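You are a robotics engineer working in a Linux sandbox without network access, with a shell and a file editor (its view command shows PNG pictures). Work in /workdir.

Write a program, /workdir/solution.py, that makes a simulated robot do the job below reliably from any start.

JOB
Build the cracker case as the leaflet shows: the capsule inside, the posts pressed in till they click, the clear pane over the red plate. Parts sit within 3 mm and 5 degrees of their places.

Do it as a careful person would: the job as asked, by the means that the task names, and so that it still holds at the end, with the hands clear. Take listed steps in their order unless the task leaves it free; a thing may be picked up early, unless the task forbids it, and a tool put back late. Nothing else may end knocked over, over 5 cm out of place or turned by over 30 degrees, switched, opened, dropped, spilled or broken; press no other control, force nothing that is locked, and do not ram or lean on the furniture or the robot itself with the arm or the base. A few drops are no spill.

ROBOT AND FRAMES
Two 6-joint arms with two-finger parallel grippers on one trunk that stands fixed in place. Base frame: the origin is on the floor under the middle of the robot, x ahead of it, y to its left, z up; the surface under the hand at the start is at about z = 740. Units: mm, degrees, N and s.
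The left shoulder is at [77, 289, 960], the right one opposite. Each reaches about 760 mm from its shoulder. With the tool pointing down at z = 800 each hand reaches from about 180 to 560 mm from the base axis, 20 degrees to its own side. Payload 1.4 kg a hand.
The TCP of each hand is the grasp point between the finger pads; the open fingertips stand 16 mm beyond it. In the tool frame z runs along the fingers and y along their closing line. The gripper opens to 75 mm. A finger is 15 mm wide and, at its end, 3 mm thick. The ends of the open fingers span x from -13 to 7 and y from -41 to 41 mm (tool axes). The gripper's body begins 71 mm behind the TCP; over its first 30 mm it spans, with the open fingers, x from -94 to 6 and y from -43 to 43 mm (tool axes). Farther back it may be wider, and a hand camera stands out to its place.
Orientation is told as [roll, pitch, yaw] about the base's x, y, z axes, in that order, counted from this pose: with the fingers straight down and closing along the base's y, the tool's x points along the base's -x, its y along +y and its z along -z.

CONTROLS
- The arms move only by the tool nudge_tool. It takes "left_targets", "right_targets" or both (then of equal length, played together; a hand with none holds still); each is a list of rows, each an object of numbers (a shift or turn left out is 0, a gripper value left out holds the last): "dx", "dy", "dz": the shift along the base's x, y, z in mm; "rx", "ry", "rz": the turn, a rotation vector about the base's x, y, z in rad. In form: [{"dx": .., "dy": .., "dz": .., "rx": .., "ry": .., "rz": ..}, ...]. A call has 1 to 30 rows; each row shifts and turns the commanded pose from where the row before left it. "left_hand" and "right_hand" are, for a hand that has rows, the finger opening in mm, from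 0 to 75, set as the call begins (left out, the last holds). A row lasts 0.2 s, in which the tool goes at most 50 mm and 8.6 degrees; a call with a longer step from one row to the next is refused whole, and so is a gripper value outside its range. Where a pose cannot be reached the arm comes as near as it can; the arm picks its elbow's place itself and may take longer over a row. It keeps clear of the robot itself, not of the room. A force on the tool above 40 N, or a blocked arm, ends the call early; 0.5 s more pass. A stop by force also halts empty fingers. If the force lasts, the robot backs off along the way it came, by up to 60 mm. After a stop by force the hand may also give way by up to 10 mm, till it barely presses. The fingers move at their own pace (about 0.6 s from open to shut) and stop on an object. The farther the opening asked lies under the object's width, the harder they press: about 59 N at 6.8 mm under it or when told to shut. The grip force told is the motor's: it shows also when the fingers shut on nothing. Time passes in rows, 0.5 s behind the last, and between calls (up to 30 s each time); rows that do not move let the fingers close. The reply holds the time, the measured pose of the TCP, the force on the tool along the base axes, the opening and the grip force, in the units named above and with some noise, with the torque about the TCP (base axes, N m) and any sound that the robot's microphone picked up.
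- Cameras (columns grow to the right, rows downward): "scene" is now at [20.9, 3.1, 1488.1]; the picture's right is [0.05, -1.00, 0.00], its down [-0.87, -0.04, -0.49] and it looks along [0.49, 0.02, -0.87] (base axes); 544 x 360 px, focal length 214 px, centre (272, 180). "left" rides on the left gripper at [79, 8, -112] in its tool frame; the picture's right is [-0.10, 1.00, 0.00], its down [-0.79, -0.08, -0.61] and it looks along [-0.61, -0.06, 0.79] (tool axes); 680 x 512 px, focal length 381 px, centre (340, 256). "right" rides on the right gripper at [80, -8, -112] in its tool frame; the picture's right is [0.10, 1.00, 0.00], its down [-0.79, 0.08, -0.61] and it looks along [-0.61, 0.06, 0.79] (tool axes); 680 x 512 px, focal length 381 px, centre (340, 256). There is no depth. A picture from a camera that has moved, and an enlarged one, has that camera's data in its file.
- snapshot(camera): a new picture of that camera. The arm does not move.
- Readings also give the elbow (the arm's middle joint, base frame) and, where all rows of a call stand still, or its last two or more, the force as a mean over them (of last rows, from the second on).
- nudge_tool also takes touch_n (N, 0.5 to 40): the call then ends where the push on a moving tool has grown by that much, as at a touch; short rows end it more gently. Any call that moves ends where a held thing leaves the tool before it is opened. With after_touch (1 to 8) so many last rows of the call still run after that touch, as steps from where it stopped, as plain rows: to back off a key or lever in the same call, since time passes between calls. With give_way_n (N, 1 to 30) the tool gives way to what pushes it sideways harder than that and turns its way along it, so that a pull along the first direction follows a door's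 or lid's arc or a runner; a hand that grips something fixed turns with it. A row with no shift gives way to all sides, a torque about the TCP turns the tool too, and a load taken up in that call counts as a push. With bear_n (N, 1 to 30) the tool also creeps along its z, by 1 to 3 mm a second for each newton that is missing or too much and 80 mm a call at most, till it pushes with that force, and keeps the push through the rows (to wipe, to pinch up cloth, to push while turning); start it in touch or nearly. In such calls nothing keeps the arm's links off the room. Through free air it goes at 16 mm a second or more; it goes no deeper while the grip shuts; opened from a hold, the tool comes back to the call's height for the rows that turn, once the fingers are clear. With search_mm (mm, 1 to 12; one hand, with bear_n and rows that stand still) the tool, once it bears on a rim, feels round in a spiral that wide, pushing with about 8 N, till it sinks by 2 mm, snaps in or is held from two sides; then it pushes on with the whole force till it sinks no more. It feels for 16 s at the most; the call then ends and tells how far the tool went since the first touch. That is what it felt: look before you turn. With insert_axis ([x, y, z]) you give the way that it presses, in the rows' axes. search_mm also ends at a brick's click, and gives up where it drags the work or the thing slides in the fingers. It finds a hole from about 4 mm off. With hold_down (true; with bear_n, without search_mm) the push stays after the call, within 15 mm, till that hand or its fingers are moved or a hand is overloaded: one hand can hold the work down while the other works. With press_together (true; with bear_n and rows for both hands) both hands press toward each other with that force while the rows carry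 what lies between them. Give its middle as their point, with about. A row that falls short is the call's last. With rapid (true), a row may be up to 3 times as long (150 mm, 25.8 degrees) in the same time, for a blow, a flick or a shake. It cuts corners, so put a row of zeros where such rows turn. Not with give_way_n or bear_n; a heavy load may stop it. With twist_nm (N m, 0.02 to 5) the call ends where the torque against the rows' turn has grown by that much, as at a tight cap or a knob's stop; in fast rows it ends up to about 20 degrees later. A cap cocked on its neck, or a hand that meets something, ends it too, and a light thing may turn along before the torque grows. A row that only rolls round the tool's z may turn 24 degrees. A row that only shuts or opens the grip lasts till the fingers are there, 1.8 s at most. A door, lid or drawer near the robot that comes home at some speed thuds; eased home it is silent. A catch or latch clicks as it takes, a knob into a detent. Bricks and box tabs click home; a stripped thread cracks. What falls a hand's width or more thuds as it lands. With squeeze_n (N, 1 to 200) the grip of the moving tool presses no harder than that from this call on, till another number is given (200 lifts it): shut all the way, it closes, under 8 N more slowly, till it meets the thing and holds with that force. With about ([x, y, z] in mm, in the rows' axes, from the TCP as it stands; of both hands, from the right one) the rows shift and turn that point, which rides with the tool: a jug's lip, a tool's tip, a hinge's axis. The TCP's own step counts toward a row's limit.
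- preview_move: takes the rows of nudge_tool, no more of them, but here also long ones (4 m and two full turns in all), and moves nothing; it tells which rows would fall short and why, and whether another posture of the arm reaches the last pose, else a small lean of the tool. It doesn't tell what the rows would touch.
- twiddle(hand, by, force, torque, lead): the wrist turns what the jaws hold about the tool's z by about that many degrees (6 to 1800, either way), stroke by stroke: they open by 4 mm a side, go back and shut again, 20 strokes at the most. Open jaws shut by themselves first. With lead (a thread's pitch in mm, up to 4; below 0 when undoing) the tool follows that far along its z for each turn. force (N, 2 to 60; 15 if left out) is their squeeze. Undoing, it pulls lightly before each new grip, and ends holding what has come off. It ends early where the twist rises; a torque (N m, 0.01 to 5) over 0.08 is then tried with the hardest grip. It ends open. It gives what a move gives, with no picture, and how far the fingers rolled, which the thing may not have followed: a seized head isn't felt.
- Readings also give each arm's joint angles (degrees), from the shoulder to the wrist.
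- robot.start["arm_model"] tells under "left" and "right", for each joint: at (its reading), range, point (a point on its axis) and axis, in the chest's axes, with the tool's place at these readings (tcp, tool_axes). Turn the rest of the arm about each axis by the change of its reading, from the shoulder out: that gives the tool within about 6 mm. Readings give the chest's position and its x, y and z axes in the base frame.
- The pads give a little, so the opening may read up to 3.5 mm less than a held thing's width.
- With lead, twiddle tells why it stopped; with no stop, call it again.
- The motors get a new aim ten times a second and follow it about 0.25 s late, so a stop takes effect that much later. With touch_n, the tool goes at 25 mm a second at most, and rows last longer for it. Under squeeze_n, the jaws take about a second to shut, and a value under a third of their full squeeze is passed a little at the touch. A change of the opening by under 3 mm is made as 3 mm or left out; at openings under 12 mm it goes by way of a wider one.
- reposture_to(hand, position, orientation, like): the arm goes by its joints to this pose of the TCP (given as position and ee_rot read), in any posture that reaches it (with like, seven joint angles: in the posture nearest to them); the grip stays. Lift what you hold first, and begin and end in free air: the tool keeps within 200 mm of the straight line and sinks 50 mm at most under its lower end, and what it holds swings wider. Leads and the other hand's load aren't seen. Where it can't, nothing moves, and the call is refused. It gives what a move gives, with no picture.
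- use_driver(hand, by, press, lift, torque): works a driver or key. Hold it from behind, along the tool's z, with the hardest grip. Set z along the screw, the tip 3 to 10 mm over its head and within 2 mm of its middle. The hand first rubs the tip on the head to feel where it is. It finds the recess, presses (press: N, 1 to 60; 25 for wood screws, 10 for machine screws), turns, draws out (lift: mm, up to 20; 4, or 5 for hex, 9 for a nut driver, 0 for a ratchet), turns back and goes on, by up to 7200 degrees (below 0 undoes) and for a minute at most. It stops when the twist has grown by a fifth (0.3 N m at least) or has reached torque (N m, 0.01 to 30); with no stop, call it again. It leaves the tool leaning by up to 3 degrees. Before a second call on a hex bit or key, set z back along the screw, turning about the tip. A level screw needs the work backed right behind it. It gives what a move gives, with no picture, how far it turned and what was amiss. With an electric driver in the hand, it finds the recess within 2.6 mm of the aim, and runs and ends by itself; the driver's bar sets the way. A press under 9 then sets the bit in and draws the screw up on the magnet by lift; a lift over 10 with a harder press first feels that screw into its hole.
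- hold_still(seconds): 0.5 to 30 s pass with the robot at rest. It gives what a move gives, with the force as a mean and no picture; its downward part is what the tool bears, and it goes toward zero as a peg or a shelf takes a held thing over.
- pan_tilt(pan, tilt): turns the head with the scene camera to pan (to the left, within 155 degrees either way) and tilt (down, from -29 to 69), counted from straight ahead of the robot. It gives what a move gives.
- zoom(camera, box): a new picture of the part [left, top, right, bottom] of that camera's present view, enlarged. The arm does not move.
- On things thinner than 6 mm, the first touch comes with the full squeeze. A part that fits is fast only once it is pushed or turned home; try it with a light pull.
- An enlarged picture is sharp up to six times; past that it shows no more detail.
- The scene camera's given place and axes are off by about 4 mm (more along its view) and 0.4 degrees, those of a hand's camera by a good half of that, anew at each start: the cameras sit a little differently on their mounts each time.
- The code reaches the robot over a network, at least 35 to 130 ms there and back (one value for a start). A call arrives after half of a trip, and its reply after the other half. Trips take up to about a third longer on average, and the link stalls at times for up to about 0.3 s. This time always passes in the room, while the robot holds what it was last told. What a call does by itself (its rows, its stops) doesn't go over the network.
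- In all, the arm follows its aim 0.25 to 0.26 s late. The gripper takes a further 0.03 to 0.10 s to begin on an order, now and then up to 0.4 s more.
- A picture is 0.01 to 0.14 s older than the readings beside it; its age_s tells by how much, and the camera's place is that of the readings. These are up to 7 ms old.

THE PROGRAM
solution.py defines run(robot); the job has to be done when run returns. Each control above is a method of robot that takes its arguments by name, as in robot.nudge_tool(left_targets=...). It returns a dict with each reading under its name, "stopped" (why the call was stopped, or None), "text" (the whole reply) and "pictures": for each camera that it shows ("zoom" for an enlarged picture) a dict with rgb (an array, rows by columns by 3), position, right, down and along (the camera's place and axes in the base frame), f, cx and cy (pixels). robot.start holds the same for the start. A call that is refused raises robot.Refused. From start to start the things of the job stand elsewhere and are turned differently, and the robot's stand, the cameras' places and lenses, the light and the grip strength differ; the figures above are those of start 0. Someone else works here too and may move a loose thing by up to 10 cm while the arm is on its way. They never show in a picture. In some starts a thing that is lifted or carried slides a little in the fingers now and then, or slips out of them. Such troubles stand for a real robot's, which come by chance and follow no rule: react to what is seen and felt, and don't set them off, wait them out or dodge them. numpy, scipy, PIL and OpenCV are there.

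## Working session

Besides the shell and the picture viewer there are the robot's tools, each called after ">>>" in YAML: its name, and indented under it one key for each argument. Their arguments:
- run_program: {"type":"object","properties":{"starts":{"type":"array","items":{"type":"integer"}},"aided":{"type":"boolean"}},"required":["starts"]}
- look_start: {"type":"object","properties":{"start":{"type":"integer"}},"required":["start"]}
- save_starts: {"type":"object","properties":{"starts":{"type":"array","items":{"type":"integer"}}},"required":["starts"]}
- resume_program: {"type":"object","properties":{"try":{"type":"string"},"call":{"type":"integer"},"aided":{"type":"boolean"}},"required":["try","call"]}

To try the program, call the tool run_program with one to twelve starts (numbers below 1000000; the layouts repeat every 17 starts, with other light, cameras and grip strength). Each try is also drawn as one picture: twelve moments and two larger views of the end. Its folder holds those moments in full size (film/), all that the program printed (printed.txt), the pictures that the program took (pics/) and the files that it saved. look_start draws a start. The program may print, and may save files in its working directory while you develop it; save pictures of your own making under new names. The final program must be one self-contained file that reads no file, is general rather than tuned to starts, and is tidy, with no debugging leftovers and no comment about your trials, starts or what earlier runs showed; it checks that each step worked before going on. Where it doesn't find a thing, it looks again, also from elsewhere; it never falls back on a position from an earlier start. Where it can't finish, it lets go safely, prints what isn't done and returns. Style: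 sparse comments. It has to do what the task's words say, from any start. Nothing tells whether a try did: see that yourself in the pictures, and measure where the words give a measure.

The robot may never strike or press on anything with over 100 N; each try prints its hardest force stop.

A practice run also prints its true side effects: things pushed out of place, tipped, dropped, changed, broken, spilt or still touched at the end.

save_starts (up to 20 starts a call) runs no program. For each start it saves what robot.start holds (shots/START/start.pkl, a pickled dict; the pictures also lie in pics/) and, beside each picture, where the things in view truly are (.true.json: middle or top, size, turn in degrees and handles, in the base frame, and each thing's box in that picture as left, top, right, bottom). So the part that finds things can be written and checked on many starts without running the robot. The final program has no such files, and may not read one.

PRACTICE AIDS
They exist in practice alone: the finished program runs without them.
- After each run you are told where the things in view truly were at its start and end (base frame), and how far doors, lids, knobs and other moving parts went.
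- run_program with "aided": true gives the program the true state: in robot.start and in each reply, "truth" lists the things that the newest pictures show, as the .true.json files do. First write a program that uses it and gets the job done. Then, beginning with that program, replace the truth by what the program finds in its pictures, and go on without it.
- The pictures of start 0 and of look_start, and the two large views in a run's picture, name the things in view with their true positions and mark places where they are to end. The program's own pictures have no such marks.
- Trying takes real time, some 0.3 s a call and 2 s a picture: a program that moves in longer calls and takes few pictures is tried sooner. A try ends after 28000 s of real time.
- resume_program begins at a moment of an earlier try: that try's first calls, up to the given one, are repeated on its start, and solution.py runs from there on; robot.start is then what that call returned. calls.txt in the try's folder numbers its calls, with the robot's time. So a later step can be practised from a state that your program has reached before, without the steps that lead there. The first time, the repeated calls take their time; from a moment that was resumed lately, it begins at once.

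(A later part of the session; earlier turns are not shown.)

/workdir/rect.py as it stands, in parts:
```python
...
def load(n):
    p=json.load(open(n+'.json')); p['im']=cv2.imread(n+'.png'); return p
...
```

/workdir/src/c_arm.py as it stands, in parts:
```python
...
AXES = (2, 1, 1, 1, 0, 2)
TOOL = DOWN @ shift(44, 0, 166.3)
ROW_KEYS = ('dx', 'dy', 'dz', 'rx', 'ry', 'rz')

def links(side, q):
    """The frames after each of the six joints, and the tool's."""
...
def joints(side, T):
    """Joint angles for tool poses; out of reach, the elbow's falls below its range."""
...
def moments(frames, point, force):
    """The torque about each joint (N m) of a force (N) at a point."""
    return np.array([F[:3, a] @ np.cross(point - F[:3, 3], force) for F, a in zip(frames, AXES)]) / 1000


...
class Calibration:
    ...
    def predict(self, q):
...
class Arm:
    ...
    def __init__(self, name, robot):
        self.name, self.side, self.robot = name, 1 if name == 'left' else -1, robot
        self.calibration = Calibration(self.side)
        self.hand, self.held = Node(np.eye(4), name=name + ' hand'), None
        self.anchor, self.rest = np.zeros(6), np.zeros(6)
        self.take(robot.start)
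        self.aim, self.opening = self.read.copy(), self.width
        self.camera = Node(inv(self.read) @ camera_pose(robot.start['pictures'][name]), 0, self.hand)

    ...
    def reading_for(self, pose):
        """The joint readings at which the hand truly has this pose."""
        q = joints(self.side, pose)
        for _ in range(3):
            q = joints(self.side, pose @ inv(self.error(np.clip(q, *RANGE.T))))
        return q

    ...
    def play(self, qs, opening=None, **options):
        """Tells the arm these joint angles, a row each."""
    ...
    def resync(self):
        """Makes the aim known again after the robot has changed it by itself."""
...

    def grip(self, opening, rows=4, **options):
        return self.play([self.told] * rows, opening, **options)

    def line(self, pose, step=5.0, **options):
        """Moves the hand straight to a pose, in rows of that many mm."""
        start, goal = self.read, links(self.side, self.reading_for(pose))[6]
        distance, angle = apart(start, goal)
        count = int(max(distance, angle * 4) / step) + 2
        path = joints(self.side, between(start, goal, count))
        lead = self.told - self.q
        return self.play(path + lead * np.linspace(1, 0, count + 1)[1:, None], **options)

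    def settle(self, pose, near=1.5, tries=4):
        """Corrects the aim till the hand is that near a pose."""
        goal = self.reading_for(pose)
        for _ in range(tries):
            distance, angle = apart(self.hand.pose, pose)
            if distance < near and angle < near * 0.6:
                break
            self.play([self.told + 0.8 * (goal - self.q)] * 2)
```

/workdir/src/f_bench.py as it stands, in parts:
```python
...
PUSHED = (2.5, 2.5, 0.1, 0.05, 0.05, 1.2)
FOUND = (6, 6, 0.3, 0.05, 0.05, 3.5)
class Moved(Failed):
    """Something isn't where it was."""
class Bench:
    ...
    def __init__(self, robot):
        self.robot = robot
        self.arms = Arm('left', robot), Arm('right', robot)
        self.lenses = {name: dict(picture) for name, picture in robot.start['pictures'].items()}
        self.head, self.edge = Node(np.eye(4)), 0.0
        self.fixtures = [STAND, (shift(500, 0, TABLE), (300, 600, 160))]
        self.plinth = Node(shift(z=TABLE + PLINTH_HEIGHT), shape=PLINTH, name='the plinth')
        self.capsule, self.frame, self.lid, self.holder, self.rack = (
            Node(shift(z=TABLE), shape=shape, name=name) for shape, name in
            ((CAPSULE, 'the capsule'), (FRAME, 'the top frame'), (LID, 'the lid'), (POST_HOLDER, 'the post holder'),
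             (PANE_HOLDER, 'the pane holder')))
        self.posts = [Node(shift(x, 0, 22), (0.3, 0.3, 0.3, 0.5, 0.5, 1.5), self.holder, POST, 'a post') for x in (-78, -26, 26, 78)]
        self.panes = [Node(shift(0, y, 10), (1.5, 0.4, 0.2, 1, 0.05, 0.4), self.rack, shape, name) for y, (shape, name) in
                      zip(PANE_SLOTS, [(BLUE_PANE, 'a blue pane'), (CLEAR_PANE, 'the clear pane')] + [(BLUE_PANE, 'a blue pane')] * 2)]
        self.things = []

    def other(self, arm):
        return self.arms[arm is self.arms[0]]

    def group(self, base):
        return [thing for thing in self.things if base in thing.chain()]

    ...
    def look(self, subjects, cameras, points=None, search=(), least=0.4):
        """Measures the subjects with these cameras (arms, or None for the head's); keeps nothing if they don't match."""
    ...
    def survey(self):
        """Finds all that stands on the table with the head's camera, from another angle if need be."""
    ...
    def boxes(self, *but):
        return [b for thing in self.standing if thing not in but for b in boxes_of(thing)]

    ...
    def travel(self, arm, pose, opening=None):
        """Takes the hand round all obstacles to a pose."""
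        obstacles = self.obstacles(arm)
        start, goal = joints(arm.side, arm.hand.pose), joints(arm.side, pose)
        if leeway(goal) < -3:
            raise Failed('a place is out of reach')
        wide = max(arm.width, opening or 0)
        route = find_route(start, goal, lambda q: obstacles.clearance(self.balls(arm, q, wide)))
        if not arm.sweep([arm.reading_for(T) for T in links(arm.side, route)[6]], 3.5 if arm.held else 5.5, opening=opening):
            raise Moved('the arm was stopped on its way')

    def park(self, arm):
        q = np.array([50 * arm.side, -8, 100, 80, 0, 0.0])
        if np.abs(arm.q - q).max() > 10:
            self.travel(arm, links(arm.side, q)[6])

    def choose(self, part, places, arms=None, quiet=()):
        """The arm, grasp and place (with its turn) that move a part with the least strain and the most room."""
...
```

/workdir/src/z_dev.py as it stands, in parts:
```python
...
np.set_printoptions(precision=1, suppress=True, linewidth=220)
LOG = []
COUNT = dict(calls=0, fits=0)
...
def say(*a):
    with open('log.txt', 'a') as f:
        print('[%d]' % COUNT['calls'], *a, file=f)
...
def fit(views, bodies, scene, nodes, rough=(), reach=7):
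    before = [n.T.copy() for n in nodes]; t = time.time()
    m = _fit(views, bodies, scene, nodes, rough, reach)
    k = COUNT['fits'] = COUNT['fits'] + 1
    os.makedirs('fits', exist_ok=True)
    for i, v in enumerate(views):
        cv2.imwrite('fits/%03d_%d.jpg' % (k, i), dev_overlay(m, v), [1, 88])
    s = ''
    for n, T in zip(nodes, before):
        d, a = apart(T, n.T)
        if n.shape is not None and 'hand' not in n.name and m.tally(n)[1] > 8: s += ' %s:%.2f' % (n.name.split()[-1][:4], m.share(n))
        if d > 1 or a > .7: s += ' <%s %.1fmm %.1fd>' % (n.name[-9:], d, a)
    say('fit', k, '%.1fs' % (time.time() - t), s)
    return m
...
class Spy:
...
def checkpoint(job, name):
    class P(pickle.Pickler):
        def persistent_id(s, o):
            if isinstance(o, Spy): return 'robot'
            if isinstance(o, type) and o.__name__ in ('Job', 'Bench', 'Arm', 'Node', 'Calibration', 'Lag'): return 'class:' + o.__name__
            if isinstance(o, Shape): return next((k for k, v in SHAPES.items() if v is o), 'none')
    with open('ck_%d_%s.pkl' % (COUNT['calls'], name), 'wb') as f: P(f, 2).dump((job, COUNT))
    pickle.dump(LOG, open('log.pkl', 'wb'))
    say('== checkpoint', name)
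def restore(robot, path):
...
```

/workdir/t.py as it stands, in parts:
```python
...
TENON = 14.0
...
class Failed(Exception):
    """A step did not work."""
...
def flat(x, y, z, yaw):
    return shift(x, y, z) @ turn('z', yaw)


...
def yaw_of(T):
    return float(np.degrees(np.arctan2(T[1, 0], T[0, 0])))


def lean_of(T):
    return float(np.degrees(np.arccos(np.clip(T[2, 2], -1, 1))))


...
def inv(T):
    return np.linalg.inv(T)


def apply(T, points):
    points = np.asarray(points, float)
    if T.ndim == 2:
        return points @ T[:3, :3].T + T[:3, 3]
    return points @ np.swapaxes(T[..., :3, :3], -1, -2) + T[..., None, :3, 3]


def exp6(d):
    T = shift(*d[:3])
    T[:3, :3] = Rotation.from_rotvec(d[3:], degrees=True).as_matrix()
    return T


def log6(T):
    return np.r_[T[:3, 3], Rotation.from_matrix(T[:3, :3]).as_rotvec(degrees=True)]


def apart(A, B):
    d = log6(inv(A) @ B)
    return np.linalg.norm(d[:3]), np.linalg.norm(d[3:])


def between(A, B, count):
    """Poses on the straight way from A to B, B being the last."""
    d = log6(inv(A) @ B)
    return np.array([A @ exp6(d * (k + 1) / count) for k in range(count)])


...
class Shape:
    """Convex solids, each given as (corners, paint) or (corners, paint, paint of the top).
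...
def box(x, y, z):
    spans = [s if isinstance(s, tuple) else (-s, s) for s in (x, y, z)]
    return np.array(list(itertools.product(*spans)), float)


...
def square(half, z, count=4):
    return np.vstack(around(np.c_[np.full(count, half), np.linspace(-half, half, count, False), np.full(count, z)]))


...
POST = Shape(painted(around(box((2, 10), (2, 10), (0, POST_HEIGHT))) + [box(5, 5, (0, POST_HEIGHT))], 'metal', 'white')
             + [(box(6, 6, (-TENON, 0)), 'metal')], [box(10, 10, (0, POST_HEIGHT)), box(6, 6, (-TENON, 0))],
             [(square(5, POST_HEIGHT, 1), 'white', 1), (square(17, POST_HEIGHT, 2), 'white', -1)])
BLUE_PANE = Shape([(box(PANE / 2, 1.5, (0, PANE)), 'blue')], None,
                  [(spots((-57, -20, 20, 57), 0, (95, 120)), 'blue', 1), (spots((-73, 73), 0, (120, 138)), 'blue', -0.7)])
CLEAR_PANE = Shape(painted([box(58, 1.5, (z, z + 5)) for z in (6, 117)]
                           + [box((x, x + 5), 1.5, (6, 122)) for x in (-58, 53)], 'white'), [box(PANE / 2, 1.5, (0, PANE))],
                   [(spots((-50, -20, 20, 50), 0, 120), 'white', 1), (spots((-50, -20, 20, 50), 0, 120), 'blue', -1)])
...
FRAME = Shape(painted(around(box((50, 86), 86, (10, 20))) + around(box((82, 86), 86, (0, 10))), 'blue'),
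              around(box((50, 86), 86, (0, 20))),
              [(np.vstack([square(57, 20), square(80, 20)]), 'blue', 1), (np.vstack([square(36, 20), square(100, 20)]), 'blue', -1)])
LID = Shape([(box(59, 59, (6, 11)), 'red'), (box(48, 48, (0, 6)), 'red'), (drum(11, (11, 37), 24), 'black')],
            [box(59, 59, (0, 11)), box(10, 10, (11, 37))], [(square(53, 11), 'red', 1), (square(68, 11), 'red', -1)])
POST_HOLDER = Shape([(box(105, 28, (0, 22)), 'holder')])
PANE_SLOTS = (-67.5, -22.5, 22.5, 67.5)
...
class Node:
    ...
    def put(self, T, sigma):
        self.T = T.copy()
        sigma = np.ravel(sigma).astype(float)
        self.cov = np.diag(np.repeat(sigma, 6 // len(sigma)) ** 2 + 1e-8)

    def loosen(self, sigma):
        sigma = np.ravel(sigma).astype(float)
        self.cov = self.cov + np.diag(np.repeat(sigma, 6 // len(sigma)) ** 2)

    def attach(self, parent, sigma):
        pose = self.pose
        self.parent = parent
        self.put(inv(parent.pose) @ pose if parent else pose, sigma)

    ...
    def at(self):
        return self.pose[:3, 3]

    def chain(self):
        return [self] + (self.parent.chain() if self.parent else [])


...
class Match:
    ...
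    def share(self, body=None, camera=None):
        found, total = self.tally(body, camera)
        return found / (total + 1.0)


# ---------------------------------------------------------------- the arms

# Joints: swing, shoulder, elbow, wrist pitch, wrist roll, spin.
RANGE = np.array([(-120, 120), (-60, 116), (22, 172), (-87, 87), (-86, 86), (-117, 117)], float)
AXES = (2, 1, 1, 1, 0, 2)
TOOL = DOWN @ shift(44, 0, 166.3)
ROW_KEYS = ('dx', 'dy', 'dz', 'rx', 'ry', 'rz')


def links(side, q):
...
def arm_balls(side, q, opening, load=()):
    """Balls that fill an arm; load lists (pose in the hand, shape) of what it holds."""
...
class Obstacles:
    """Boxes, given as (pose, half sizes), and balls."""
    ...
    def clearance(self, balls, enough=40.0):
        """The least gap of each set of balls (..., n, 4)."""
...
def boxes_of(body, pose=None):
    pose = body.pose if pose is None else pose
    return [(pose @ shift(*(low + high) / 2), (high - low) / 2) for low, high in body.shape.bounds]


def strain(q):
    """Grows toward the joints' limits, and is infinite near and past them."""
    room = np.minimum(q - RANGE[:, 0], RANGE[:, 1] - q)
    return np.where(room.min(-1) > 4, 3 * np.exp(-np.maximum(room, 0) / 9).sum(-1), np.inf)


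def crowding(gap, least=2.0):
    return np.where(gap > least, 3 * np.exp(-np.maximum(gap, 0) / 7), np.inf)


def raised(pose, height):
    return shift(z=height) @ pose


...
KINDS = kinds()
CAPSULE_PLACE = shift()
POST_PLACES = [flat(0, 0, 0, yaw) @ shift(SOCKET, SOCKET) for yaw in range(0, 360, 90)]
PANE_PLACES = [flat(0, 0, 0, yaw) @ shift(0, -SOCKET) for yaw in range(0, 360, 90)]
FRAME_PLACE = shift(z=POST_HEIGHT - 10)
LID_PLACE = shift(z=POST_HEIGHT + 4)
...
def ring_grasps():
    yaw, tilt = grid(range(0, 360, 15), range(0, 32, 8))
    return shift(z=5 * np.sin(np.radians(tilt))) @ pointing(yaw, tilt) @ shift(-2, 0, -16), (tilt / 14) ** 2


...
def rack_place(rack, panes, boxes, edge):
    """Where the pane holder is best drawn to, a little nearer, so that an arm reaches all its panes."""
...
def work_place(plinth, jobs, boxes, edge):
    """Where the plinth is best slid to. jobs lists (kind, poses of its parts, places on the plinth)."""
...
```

View /workdir/pics/a.png

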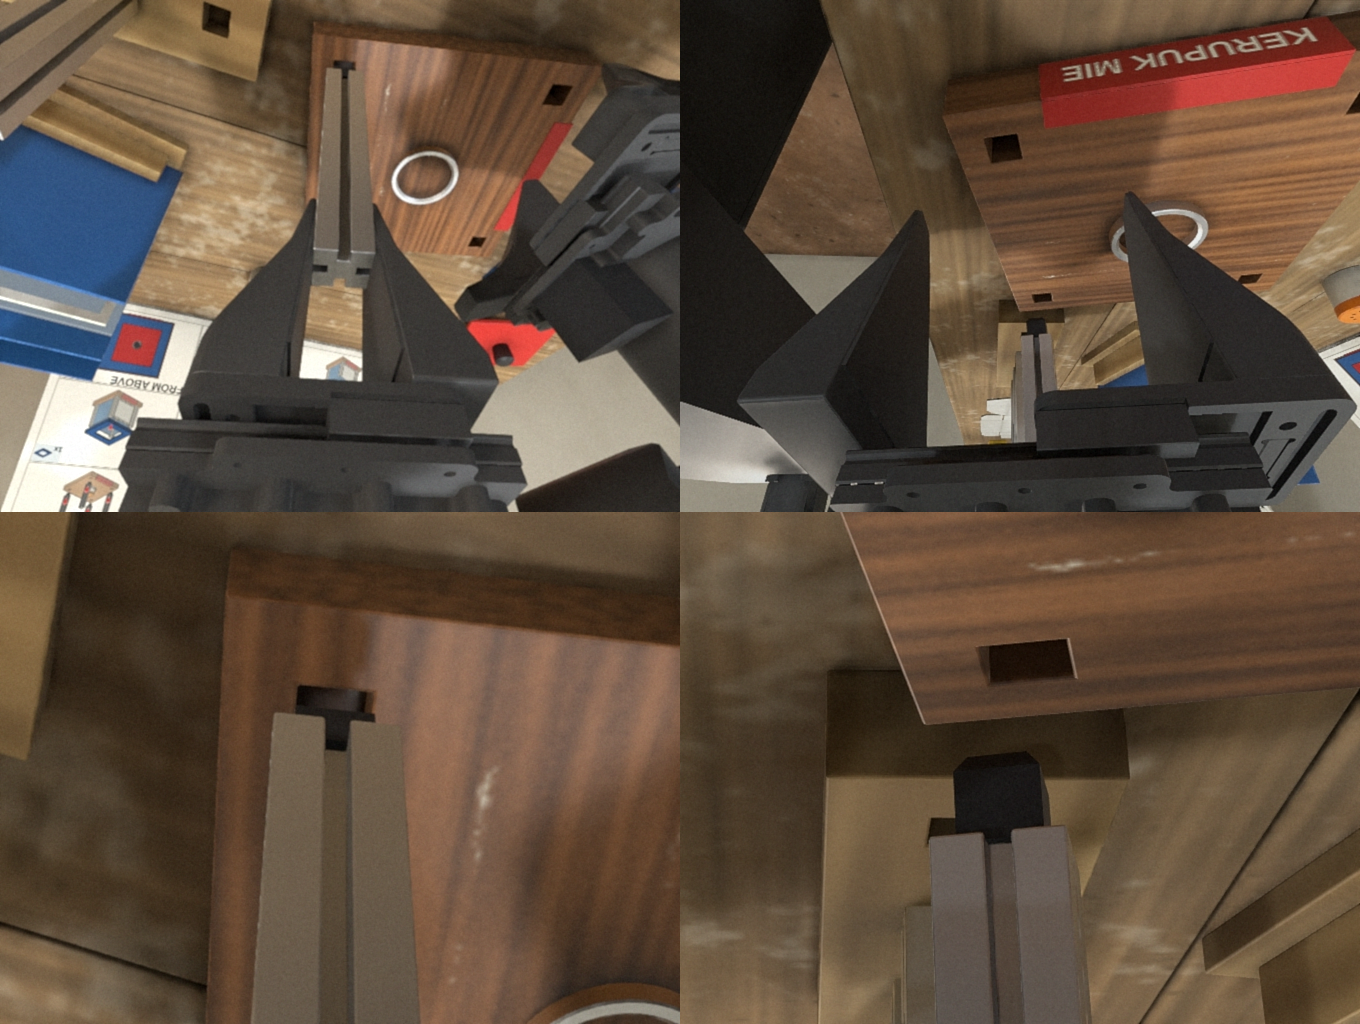

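```bash
cd /workdir; python3 - <<'E'
import pickle,numpy as np
np.set_printoptions(precision=2,suppress=True,linewidth=200)
L=pickle.load(open('runs/011_start11/log.pkl','rb'))
for e in L:
    if e[0]=='play' and not 11<e[10]<29: print(e[10],e[1][0],'dq',e[5]-e[2],'lead',e[4]-e[5],'F',e[6][:3],e[7])
    if e[0]=='learn': print('learn',e[1][0],e[3],np.sqrt(np.diag(e[4])))
E
ls -la --time-style=full-iso runs/011_start11/fits runs/011_start11/*.pkl | cut -c30-
```

```text
1 l dq [ 78.3  -18.85   3.81   7.14   0.4  -28.3 ] lead [ 0.14 -0.41  0.37  0.06 -0.   -0.01] F [2.2 1.4 1.4] None
2 r dq [-16.35 -12.88  -2.65   8.32   0.19 -33.06] lead [-0.24 -0.36 -0.58  0.36  0.26 -0.18] F [-0.2  1.1 -2.7] None
9 r dq [ 97.41  40.1   -6.87 -37.52  -1.36  -7.55] lead [-0.02  0.68 -0.62 -0.26  0.06 -0.1 ] F [-2.3 -1.2 -0.2] None
learn r [ 8.55  2.19 -1.73  1.39  1.35  2.05] [1.18 1.21 0.42 0.08 0.08 0.25]
11 r dq [ -0.42   6.45   3.08 -11.65   0.74   2.23] lead [-0.27  0.51  0.66 -0.8   0.5   0.43] F [-0.7  0.3  1.2] None
learn r [ 8.84  2.65 -2.98  1.38  1.43  2.03] [0.74 0.78 0.35 0.07 0.08 0.18]
29 r dq [-0.01 -3.35 -3.77  7.73 -0.15 -0.  ] lead [ 0.02 -1.07 -0.29  0.15 -0.1  -0.03] F [ 0.5 -1.   0. ] None
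30 r dq [ -6.79 -30.41  15.99  16.62  10.05  56.65] lead [-0.29  0.67  0.04  0.13  0.36  0.59] F [-1.5 -0.8 -0.1] None
learn r [ 3.4   9.95 -1.78 -0.19  1.67  2.21] [0.65 0.73 0.4  0.09 0.08 0.13]
32 r dq [ -0.68   2.39   8.2  -10.54   0.11   1.01] lead [-0.31  0.95 -0.27  0.42  0.4   0.61] F [-0.3 -0.1  1.4] None
33 r dq [-0.45  1.26 -0.07  0.53  0.41  0.76] lead [-0.13  0.47 -0.45  0.25  0.36  0.37] F [-1.7 -0.3 -0.1] None
34 r dq [ 0.03  0.06 -0.11  0.01  0.09  0.06] lead [-0.04  0.21 -0.54  0.18  0.26  0.19] F [-0.4  0.4 -0.7] None
35 r dq [ 0.1   0.01 -0.08  0.08  0.    0.  ] lead [-0.06 -0.06 -0.56  0.04  0.2   0.05] F [-0.5 -0.5  0.4] None
36 r dq [ 0.02 -0.02 -0.38  0.03 -0.02 -0.09] lead [-0.07 -0.32 -0.23 -0.11  0.15 -0.04] F [-1.3 -0.1 -0.6] None
37 r dq [-0.01  0.01 -0.03  0.03  0.    0.01] lead [-0.06 -0.33 -0.2  -0.14  0.15 -0.05] F [-0.2 -0.5 -0.3] None
learn r [ 4.31  9.98 -1.   -0.27  1.68  2.31] [0.44 0.49 0.35 0.08 0.07 0.1 ]
39 r dq [-0.12 -2.28 -6.45  9.7  -0.07  0.09] lead [ 0.09 -0.59 -0.68  0.39  0.08 -0.08] F [-0.3 -0.3 -1.4] a post
learn r [ 4.2   9.79 -0.68 -0.2   1.75  2.29] [0.37 0.41 0.36 0.07 0.06 0.08]
41 r dq [  7.21  10.32 -11.32  -2.75 -14.69 -83.35] lead [-0.22  0.65 -0.48 -0.3  -0.04 -0.23] F [-2.1 -0.4  0. ] a post
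42 l dq [-92.22  18.82  33.51 -60.61 -12.31 -37.24] lead [-0.21  0.39  0.27 -0.11 -0.24 -0.47] F [ 1.3 -0.8 -0.2] None
learn l [  6.29 -10.11   0.93   0.67   1.08  -1.79] [0.36 0.48 0.27 0.09 0.07 0.11]
learn r [ 8.39 -1.57 -0.77  1.39  0.56  1.67] [0.38 0.41 0.28 0.09 0.09 0.11]
learn l [  6.07 -10.02   0.17   0.64   1.37  -1.5 ] [0.54 0.52 0.51 0.13 0.14 0.13]
learn r [ 7.77 -1.57  2.25  1.42  1.03  1.04] [0.38 0.38 0.26 0.08 0.09 0.11]
652 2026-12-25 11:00:37.255291510 +0000 runs/011_start11/ck_47_hover.pkl
080 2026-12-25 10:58:57.090971050 +0000 runs/011_start11/ck_8_survey.pkl
903 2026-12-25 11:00:37.258829756 +0000 runs/011_start11/log.pkl



6 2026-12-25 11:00:37.242829755 +0000 .
6 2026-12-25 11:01:03.194830704 +0000 ..
0 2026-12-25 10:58:57.071945461 +0000 001_0.jpg
3 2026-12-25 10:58:57.080813840 +0000 001_1.jpg
0 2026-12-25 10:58:57.086667560 +0000 001_2.jpg
3 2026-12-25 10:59:08.058826496 +0000 002_0.jpg
6 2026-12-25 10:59:21.935294469 +0000 003_0.jpg
1 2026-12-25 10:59:50.659896307 +0000 004_0.jpg
7 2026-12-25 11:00:03.291093814 +0000 005_0.jpg
3 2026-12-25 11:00:09.776042797 +0000 006_0.jpg
2 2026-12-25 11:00:33.404092109 +0000 007_0.jpg
8 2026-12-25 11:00:33.409113639 +0000 007_1.jpg
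4 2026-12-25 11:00:37.237109211 +0000 008_0.jpg
1 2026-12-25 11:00:37.241800860 +0000 008_1.jpg
4 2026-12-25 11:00:37.245500570 +0000 008_2.jpg
```

```bash
cd /workdir; python3 - <<'E'
import re
def sub(path, old, new, count=1):
    s=open(path).read(); assert old in s, (path, old); open(path,'w').write(s.replace(old,new,count))
sub('src/a_geometry.py', """             + [(box(6, 6, (-TENON, 0)), 'metal')], [box""", """             + [(np.vstack([box(6, 6, (2 - TENON, 0)), square(4, -TENON, 1)]), 'black')],
             [box""")
sub('src/a_geometry.py', "POST_HOLDER = Shape([(box(105, 28, (0, 22)), 'holder')])",
"""POST_SLOTS = (-78, -26, 26, 78)
POST_HOLDER = Shape([(box(105, 28, (0, 22)), 'holder')] + [(box(6.6, 6.6, (21, 22.05)) + (x, 0, 0), 'hole') for x in POST_SLOTS],
                    [box(105, 28, (0, 22))])""")
sub('src/f_bench.py', "for x in (-78, -26, 26, 78)]", "for x in POST_SLOTS]")
sub('src/b_vision.py', """    def loosen(self, sigma):
        sigma = np.ravel(sigma).astype(float)
        self.cov = self.cov + np.diag(np.repeat(sigma, 6 // len(sigma)) ** 2)
""", """    def loosen(self, sigma, frame=np.eye(4)):
        \"\"\"Adds uncertainty along and about the axes of a frame that is given in the node's own.\"\"\"
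        sigma, R = np.ravel(sigma).astype(float), frame[:3, :3]
        root = np.block([[R, np.radians(np.cross(frame[:3, 3], R.T).T)], [0 * R, R]]) * np.repeat(sigma, 6 // len(sigma))
        self.cov = self.cov + root @ root.T
""")
sub('src/b_vision.py', """        return found / (total + 1.0)
""", """        return found / (total + 1.0)

    def weakest(self, body):
        \"\"\"The share of a body's edges that were found, in the level direction in which it is least.\"\"\"
        ways = np.array([(1, 0), (0.7, 0.7), (0, 1), (-0.7, 0.7)]).T
        k, found, total = 6 * self.nodes.index(body), 0.0, 0.0
        for e, matched in zip(self.groups, self.found):
            if e.body is body:
                weight = (e.slopes[:, k:k + 2] @ ways * (e.depth / e.view.f)[:, None]) ** 2 * e.trust[:, None]
                found, total = found + matched @ weight, total + weight.sum(0)
        return float(np.min((found + 0.25) / (total + 0.5)))
""")
s=open('src/c_arm.py').read()
i=s.index("    def grip(self")
s=s[:i]+'''    def grip(self, opening, rows=4, **options):
        return self.play([self.told] * rows, opening, **options)

    def lead(self, motion):
        """How far the aim has to lie beyond the joints for them to make this motion."""
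        lag = np.where(motion > 0, *self.lags)
        share = np.clip(np.abs(motion) / 0.25 - 0.3, 0, 1)
        return share * lag + (1 - share) * np.clip(self.told - self.q, self.lags[1], self.lags[0])

    def note_lag(self, motion):
        for lags, moved in zip(self.lags, (motion > 1, motion < -1)):
            lags += 0.25 * moved * np.clip(self.told - self.q - lags, -0.6, 0.6)

    def push(self, q, point, force, torque=(0, 0, 0)):
        """The lead of the aim that makes the hand bear on a point with a force (N) and a torque (N m)."""
        frames = links(self.side, q)
        return (moments(frames, point, force) + [F[:3, a] @ torque for F, a in zip(frames, AXES)]) / STIFFNESS

    def path_to(self, pose, step):
        goal = links(self.side, self.reading_for(pose))[6]
        distance, angle = apart(self.read, goal)
        return joints(self.side, between(self.read, goal, int(max(distance, angle * 4) / step) + 2))

    def line(self, pose, step=6.0, free=True, **options):
        """Moves the hand straight to a pose, in rows of that many mm."""
        path, start = self.path_to(pose, step), self.q
        done = self.play(path + self.lead(path[-1] - start), **options)
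        if done and free:
            self.note_lag(self.q - start)
        return done

    def settle(self, pose, near=1.5, tries=2):
        """Corrects the aim till the hand is that near a pose."""
        for _ in range(tries):
            distance, angle = apart(self.hand.pose, pose)
            if distance < near and angle < near * 0.6:
                break
            self.line(pose)
'''
s=s.replace("ROW_KEYS =", "STIFFNESS = np.array([1.4, 1.4, 1.4, 0.175, 0.175, 0.175])  # N m a degree\nROW_KEYS =")
s=s.replace("""        self.anchor, self.rest = np.zeros(6), np.zeros(6)
""","""        self.anchor, self.rest = np.zeros(6), np.zeros(6)
        self.lags = np.array([0.2, 0.6, 0.4, 0.3, 0.3, 0.3]) * [[1], [-1]]
""")
open('src/c_arm.py','w').write(s)
E
cat > src/g_job.py <<'E'


# ---------------------------------------------------------------- the job

IN_FINGERS = (1.0, 0.1, 1.0, 0.1, 1.0, 0.1)
SEATED = (0.4, 0.4, 0.2, 0.3, 0.3, 1.0)


class Job(Bench):

    def hover(self, arm, thing, grasp, lift, opening):
        """Brings the open hand over a grasp on a thing, and measures it from there."""
        self.park(self.other(arm))
        doubt = np.sqrt(np.trace(arm.calibration.predict(joints(arm.side, thing.pose @ grasp))[1][:3, :3]))
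        self.travel(arm, raised(thing.pose @ grasp, lift + min(doubt, 20)), opening)
        for _ in range(2):
            base = thing.chain()[-1]
            base.loosen(PUSHED)
            self.look([thing], [arm], search=[base])
            over = raised(thing.pose @ grasp, lift - 6)
            if np.linalg.norm((over - arm.hand.pose)[:2, 3]) < 4:
                break
            arm.line(over)

    def close_on(self, arm, thing, grasp, width):
        arm.line(thing.pose @ grasp)
        arm.settle(thing.pose @ grasp, 2.0)
        say('at grasp', log6(inv(thing.pose @ grasp) @ arm.hand.pose))
        arm.grip(0)
        say('width', arm.width)
        if not width - 4 < arm.width < width + 2.5:
            raise Moved('the fingers did not close on ' + thing.name)

    def take(self, part, places, arms=None):
        kind = KINDS[part.shape]
        cost, arm, grasp, place = self.choose(part, places, arms)
        if not np.isfinite(cost):
            raise Failed(part.name + ' is out of reach')
        say('take', part.name, arm.name, 'cost %.1f' % cost, 'tilt %.0f' % (180 - lean_of(grasp)), grasp[:3, 3], 'place', log6(place))
        self.hover(arm, part, grasp, kind.lift, kind.opening)
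        self.close_on(arm, part, grasp, kind.width)
        off = (inv(grasp) @ inv(part.pose) @ arm.hand.pose)
        part.attach(arm.hand, (0.3, 0.3))
        part.T = exp6(log6(off) * (0, 1, 0, 1, 0, 1)) @ part.T
        part.loosen((1, 0.5, 1, 0.7, 1, 0.7), inv(part.T))
        arm.held = part
        arm.line(raised(arm.hand.pose, kind.lift), 8)
        self.check_hold(arm)
        return arm, place

    def check_hold(self, arm):
        if arm.width < KINDS[arm.held.shape].width * 0.5 - 0.5:
            raise Failed(arm.held.name + ' has slipped out')

    def measure(self, arm, cameras=None):
        """Where the held part is, in the plinth's frame."""
        part = arm.held
        self.check_hold(arm)
        part.loosen(IN_FINGERS, inv(part.T))
        self.look([part, self.plinth], cameras or [arm], search=[part])
        return inv(self.plinth.pose) @ part.pose

    def hand_for(self, arm, pose):
        return self.plinth.pose @ pose @ inv(arm.held.T)

    def line_up(self, arm, pose, point, near, tries=5):
        """Moves the held part to a pose over the plinth, till a point of it is seen that near."""
        for k in range(tries):
            off = inv(pose) @ self.measure(arm)
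            miss = apply(off, point) - point
            say('line_up', miss, log6(off)[3:], 'inhand', log6(inv(arm.held.T)))
            if np.linalg.norm(miss[:2]) < near * (1 + 0.15 * k) and abs(miss[2]) < 5 and apart(off, np.eye(4))[1] < 1.5:
                return
            arm.line(self.hand_for(arm, pose))

    def lower(self, arm, pose, force, step=4.0):
        """Lowers the held part straight to a pose's height, and bears on it with a force."""
        part = arm.held
        drop = part.at[2] - (self.plinth.pose @ pose)[2, 3]
        path, point = arm.path_to(raised(arm.hand.pose, -drop), step), part.at - (0, 0, drop)
        path = path + arm.lead(path[-1] - arm.q)
        bearing = arm.push(path[-1], point, (0, 0, -force))
        arm.play(np.vstack([path, path[-1] + np.linspace(0, 1, int(force / 4) + 2)[1:, None] * bearing]))
        return path[-1], point

    def release(self, arm, place, sigma):
        part, kind = arm.held, KINDS[arm.held.shape]
        arm.play([arm.q + arm.lead(np.zeros(6)) * 0.5] * 2)
        arm.grip(kind.width + 14, 3)
        arm.held, part.parent = None, self.plinth
        part.put(place, sigma)
        arm.line(raised(arm.hand.pose, kind.lift), 8)

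    def set_capsule(self):
        arm, place = self.take(self.capsule, [CAPSULE_PLACE])
        over = raised(place, 13)
        self.travel(arm, self.hand_for(arm, raised(place, 25)))
        self.plinth.loosen(PUSHED)
        self.line_up(arm, over, (0, 0, 0), 0.8)
        self.lower(arm, place, 3)
        say('capsule down', log6(inv(place) @ self.measure(arm)))
        self.release(arm, place, (0.8, 0.8, 0.3, 0.3, 0.3, 0.1))
        self.look([self.capsule, self.plinth], [arm])
        say('capsule', log6(inv(place) @ self.capsule.T))

    def set_post(self, post, places):
        arm, place = self.take(post, places)
        self.travel(arm, self.hand_for(arm, raised(place, TENON + 20)))
        self.plinth.loosen(PUSHED)
        self.line_up(arm, raised(place, TENON + 7), (0, 0, -TENON), 1.2)
        seat, point = self.lower(arm, place, 4)
        say('post down', log6(inv(place) @ self.measure(arm)), arm.force)
        for force in (10, 16, 22, 28, 34):
            arm.play([seat + arm.push(seat, point, (0, 0, -force))] * 2)
            say('press', force, arm.force, (inv(place) @ inv(self.plinth.pose) @ post.pose)[:3, 3])
            if 'click' in arm.reply['text']:
                break
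        say('post pressed', log6(inv(place) @ self.measure(arm)))
        self.release(arm, place, SEATED)
        self.look([post, self.plinth], [arm])
        say('post', log6(inv(place) @ post.T))
        return place

    def slide(self, arm, base, goal, drag):
        """Drags a thing that the hand grips over the table to a pose."""
        hold, point = inv(base.pose) @ arm.hand.pose, base.at.copy()
        way = (goal - base.pose)[:3, 3]
        distance, angle = apart(base.pose, goal)
        poses = between(base.pose, goal, int(max(distance / 40, angle / 15)) + 1)
        lead = arm.push(arm.q, point, drag * way / max(distance, 30)) + arm.lead(arm.reading_for(goal @ hold) - arm.q)
        for k, pose in enumerate([*poses, goal, goal]):
            path = arm.path_to(pose @ hold, 6)
            arm.play(path + lead)
            base.T = arm.hand.pose @ inv(hold)
            say('slide', log6(inv(pose) @ base.pose), arm.force, lead)
            lead = lead + 0.6 * np.clip(path[-1] - arm.q, -3, 3)
            distance, angle = apart(base.pose, goal)
            if distance < 5 and angle < 3:
                break
        arm.play([arm.q + 0.3 * lead] * 2)
        base.put(flat(*(arm.hand.pose @ inv(hold))[:2, 3], goal[2, 3], yaw_of(arm.hand.pose @ inv(hold))), FOUND)

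    def plan_rack(self):
        return rack_place(self.rack, self.panes, self.boxes(*self.group(self.rack), *self.group(self.plinth), *self.posts), self.edge)

    def place_plinth(self):
        rack = self.plan_rack()
        blue, clear = ([rack @ pane.T for pane in self.panes if pane.shape is shape] for shape in (BLUE_PANE, CLEAR_PANE))
        jobs = [(KINDS[POST], [post.pose for post in self.posts], POST_PLACES), (KINDS[BLUE_PANE], blue, PANE_PLACES[1:]),
                (KINDS[CLEAR_PANE], clear, PANE_PLACES[:1]), (KINDS[FRAME], [self.frame.pose], [FRAME_PLACE]),
                (KINDS[LID], [self.lid.pose], [LID_PLACE])]
        goal = work_place(self.plinth, jobs, self.boxes(*self.group(self.plinth)) + boxes_of(self.rack, rack), self.edge)
        say('plinth', self.plinth.at, yaw_of(self.plinth.pose), '->', goal[:3, 3], yaw_of(goal))
        if apart(goal, self.plinth.pose) < (1, 1):
            return
        grasps, tilts = ring_grasps()
        obstacles, options = Obstacles(self.fixtures + self.boxes(*self.group(self.plinth))), []
        for arm in self.arms:
            q = joints(arm.side, np.array([raised(self.plinth.pose @ grasps, 40), self.plinth.pose @ grasps, goal @ grasps]))
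            cost = tilts + (strain(q) + crowding(obstacles.clearance(arm_balls(arm.side, q, 70)))).sum(0)
            options.append((cost.min(), arm, grasps[cost.argmin()]))
        cost, arm, grasp = min(options, key=lambda option: option[0])
        say('ring', arm.name, cost, 180 - lean_of(grasp))
        self.hover(arm, self.plinth, grasp, 44, 70)
        arm.line(raised(self.plinth.pose @ grasp, -3), free=False)
        self.close_on(arm, self.plinth, grasp, 50)
        self.slide(arm, self.plinth, goal, 4.5)
        arm.grip(70, 3)
        arm.line(raised(arm.hand.pose, 48), 8)
        self.look([self.plinth], [arm], search=[self.plinth])
        say('plinth off goal', log6(inv(goal) @ self.plinth.pose))
E
python3 - <<'E'
s=open('/workdir/src/z_dev.py').read()
s=s.replace("s += ' %s:%.2f' % (n.name.split()[-1][:4], m.share(n))","s += ' %s:%.2f/%.2f' % (n.name.split()[-1][:4], m.share(n), m.weakest(n))")
s=s.replace("say('== checkpoint', name)","say('== checkpoint', name, 'sim %.0f' % max(a.reply['time_s'] for a in job.arms), 'real %.0f' % (time.time() - T0))")
s=s.replace("LOG = []","LOG = []; T0 = time.time()")
open('/workdir/src/z_dev.py','w').write(s)
E
cat > ex.py <<'E'

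def run(robot):
    robot=Spy(robot)
    j=Job(robot); L,R=j.arms
    for a in j.arms:
        a.resync(); say('resync',a.told-a.q, a.reply['text'][-200:])
    j.survey(); checkpoint(j,'survey')
    j.set_capsule(); checkpoint(j,'capsule')
    j.place_plinth(); checkpoint(j,'plinth')
    places=list(POST_PLACES)
    for post in j.posts:
        p=j.set_post(post,places)
        places=[q for q in places if np.linalg.norm((q-p)[:3,3])>1]
        checkpoint(j,'post')
E
cat > mk.sh <<'E'
#!/bin/sh
cd /workdir; cat src/[a-h]_*.py src/z_dev.py ${1:-ex.py} > solution.py; python3 -m py_compile solution.py && (python3 -m pyflakes solution.py 2>/dev/null | head)
E
chmod +x mk.sh; ./mk.sh; cat src/[a-e]_*.py tw.py > t.py; python3 t.py
```

```text
(no output)
```

>>> run_program:
  starts: [0,11]

```text
start 0: the program crashed; ended at 150 s after 92 calls; force stops 0; side effects: cc post2 is still touched; picture: runs/012_start0/film.png
truly, at the start (base frame, mm): case plinth middle [524.0, -29.0, 755.0], turned 154.0 degrees; blue pane middle [576.0, -266.0, 814.0], turned -85.0 degrees; blue pane middle [441.0, -277.0, 814.0], turned -85.0 degrees; blue pane middle [531.0, -270.0, 814.0], turned -85.0 degrees; clear pane middle [486.0, -273.0, 814.0], turned -85.0 degrees; drying capsule middle [311.0, -65.0, 756.0], turned 99.0 degrees; top frame middle [399.0, 218.0, 750.0], turned 164.0 degrees; case lid middle [654.0, 306.0, 758.0], turned -67.0 degrees; slotted post middle [353.0, -143.0, 820.0], turned -98.0 degrees; slotted post middle [346.0, -195.0, 820.0], turned -98.0 degrees; slotted post middle [339.0, -246.0, 820.0], turned -98.0 degrees; slotted post middle [331.0, -298.0, 820.0], turned -98.0 degrees; white cracker box left lid wing middle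 [335.0, -517.0, 741.0], turned to 0.0 degrees (shut 90.0, open 0.0); white cracker box left back ear middle [325.0, -621.0, 741.0], turned to 0.0 degrees (shut 90.0, open 0.0); white cracker box lid middle [445.0, -520.0, 741.0], turned to 0.0 degrees (shut 90.0, open 0.0); white cracker box lid flap middle [445.0, -424.0, 741.0], turned to 0.0 degrees (shut 90.0, open 0.0)
truly, at the end (base frame, mm): case plinth middle [337.0, -12.0, 755.0], turned -179.0 degrees; blue pane middle [576.0, -266.0, 814.0], turned -85.0 degrees; blue pane middle [441.0, -277.0, 814.0], turned -85.0 degrees; blue pane middle [531.0, -270.0, 814.0], turned -85.0 degrees; clear pane middle [486.0, -273.0, 814.0], turned -85.0 degrees; drying capsule middle [337.0, -13.0, 780.0], turned 101.0 degrees; top frame middle [399.0, 218.0, 750.0], turned 164.0 degrees; case lid middle [654.0, 306.0, 758.0], turned -67.0 degrees; slotted post middle [353.0, -143.0, 820.0], turned -95.0 degrees; slotted post middle [346.0, -195.0, 820.0], turned -98.0 degrees; slotted post middle [426.0, -81.0, 832.0], turned -180.0 degrees; slotted post middle [268.0, -84.0, 822.0], turned -179.0 degrees; post holder middle [342.0, -221.0, 751.0], turned -98.0 degrees; pane holder middle [508.0, -272.0, 757.0], turned -85.0 degrees; leaflet middle [780.0, -50.0, 873.0], turned -95.0 degrees; white cracker box lid flap middle [445.0, -424.0, 741.0], turned to 0.0 degrees (shut 90.0, open 0.0)
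truly, parts that move: white cracker box left lid wing turns from 90 (shut) to 0 (open) degrees: 0 at the start, 0 to 0 on the way, 0 at the end; white cracker box left back ear turns from 90 (shut) to 0 (open) degrees: 0 at the start, 0 to 0 on the way, 0 at the end; white cracker box lid turns from 90 (shut) to 0 (open) degrees: 0 at the start, 0 to 0 on the way, 0 at the end; white cracker box lid flap turns from 90 (shut) to 0 (open) degrees: 0 at the start, 0 to 0 on the way, 0 at the end
Traceback (most recent call last):
  File "solution.py", line 1503, in run
    p=j.set_post(post,places)
  File "solution.py", line 1365, in set_post
    say('post pressed', log6(inv(place) @ self.measure(arm)))
                                          ~~~~~~~~~~~~^^^^^
  File "solution.py", line 1307, in measure
    self.look([part, self.plinth], cameras or [arm], search=[part])
    ~~~~~~~~~^^^^^^^^^^^^^^^^^^^^^^^^^^^^^^^^^^^^^^^^^^^^^^^^^^^^^^
  File "solution.py", line 1157, in look
    raise Moved(missing[0].name + ' is not seen where it was')
<run_path>.Moved: a post is not seen where it was

start 11: the program crashed; ended at 80 s after 55 calls; force stops 0; side effects: cc post3 is still touched; picture: runs/012_start11/film.png
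truly, at the start (base frame, mm): case plinth middle [351.0, 48.0, 755.0], turned -166.0 degrees; blue pane middle [543.0, -225.0, 814.0], turned -104.0 degrees; blue pane middle [411.0, -193.0, 814.0], turned -104.0 degrees; blue pane middle [499.0, -214.0, 814.0], turned -104.0 degrees; clear pane middle [455.0, -204.0, 814.0], turned -104.0 degrees; drying capsule middle [550.0, -36.0, 756.0], turned -137.0 degrees; top frame middle [388.0, 282.0, 750.0], turned -93.0 degrees; case lid middle [581.0, 298.0, 758.0], turned -74.0 degrees; slotted post middle [299.0, -116.0, 820.0], turned -89.0 degrees; slotted post middle [300.0, -168.0, 820.0], turned -89.0 degrees; slotted post middle [301.0, -220.0, 820.0], turned -89.0 degrees; slotted post middle [302.0, -272.0, 820.0], turned -89.0 degrees; white cracker box left lid wing middle [285.0, -517.0, 741.0], turned to 0.0 degrees (shut 90.0, open 0.0); white cracker box lid flap middle [395.0, -424.0, 741.0], turned to 0.0 degrees (shut 90.0, open 0.0); white cracker box lid middle [395.0, -520.0, 741.0], turned to 0.0 degrees (shut 90.0, open 0.0); white cracker box left back ear middle [275.0, -621.0, 741.0], turned to 0.0 degrees (shut 90.0, open 0.0)
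truly, at the end (base frame, mm): case plinth middle [351.0, 48.0, 755.0], turned -166.0 degrees; blue pane middle [543.0, -225.0, 814.0], turned -104.0 degrees; blue pane middle [411.0, -193.0, 814.0], turned -104.0 degrees; blue pane middle [499.0, -214.0, 814.0], turned -104.0 degrees; clear pane middle [455.0, -204.0, 814.0], turned -104.0 degrees; drying capsule middle [351.0, 47.0, 780.0], turned -150.0 degrees; top frame middle [388.0, 282.0, 750.0], turned -93.0 degrees; case lid middle [581.0, 298.0, 758.0], turned -74.0 degrees; slotted post middle [299.0, -116.0, 820.0], turned -89.0 degrees; slotted post middle [300.0, -168.0, 820.0], turned -89.0 degrees; slotted post middle [301.0, -220.0, 820.0], turned -89.0 degrees; slotted post middle [300.0, -38.0, 822.0], turned 14.0 degrees; post holder middle [300.0, -194.0, 751.0], turned -89.0 degrees; pane holder middle [477.0, -209.0, 757.0], turned -104.0 degrees; white cracker box lid flap middle [395.0, -424.0, 741.0], turned to 0.0 degrees (shut 90.0, open 0.0)
truly, parts that move: white cracker box left lid wing turns from 90 (shut) to 0 (open) degrees: 0 at the start, 0 to 0 on the way, 0 at the end; white cracker box lid flap turns from 90 (shut) to 0 (open) degrees: 0 at the start, 0 to 0 on the way, 0 at the end; white cracker box lid turns from 90 (shut) to 0 (open) degrees: 0 at the start, 0 to 0 on the way, 0 at the end; white cracker box left back ear turns from 90 (shut) to 0 (open) degrees: 0 at the start, 0 to 0 on the way, 0 at the end
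Traceback (most recent call last):
  File "solution.py", line 1503, in run
    p=j.set_post(post,places)
  File "solution.py", line 1365, in set_post
    say('post pressed', log6(inv(place) @ self.measure(arm)))
                                          ~~~~~~~~~~~~^^^^^
  File "solution.py", line 1307, in measure
    self.look([part, self.plinth], cameras or [arm], search=[part])
    ~~~~~~~~~^^^^^^^^^^^^^^^^^^^^^^^^^^^^^^^^^^^^^^^^^^^^^^^^^^^^^^
  File "solution.py", line 1157, in look
    raise Moved(missing[0].name + ' is not seen where it was')
<run_path>.Moved: the plinth is not seen where it was
```

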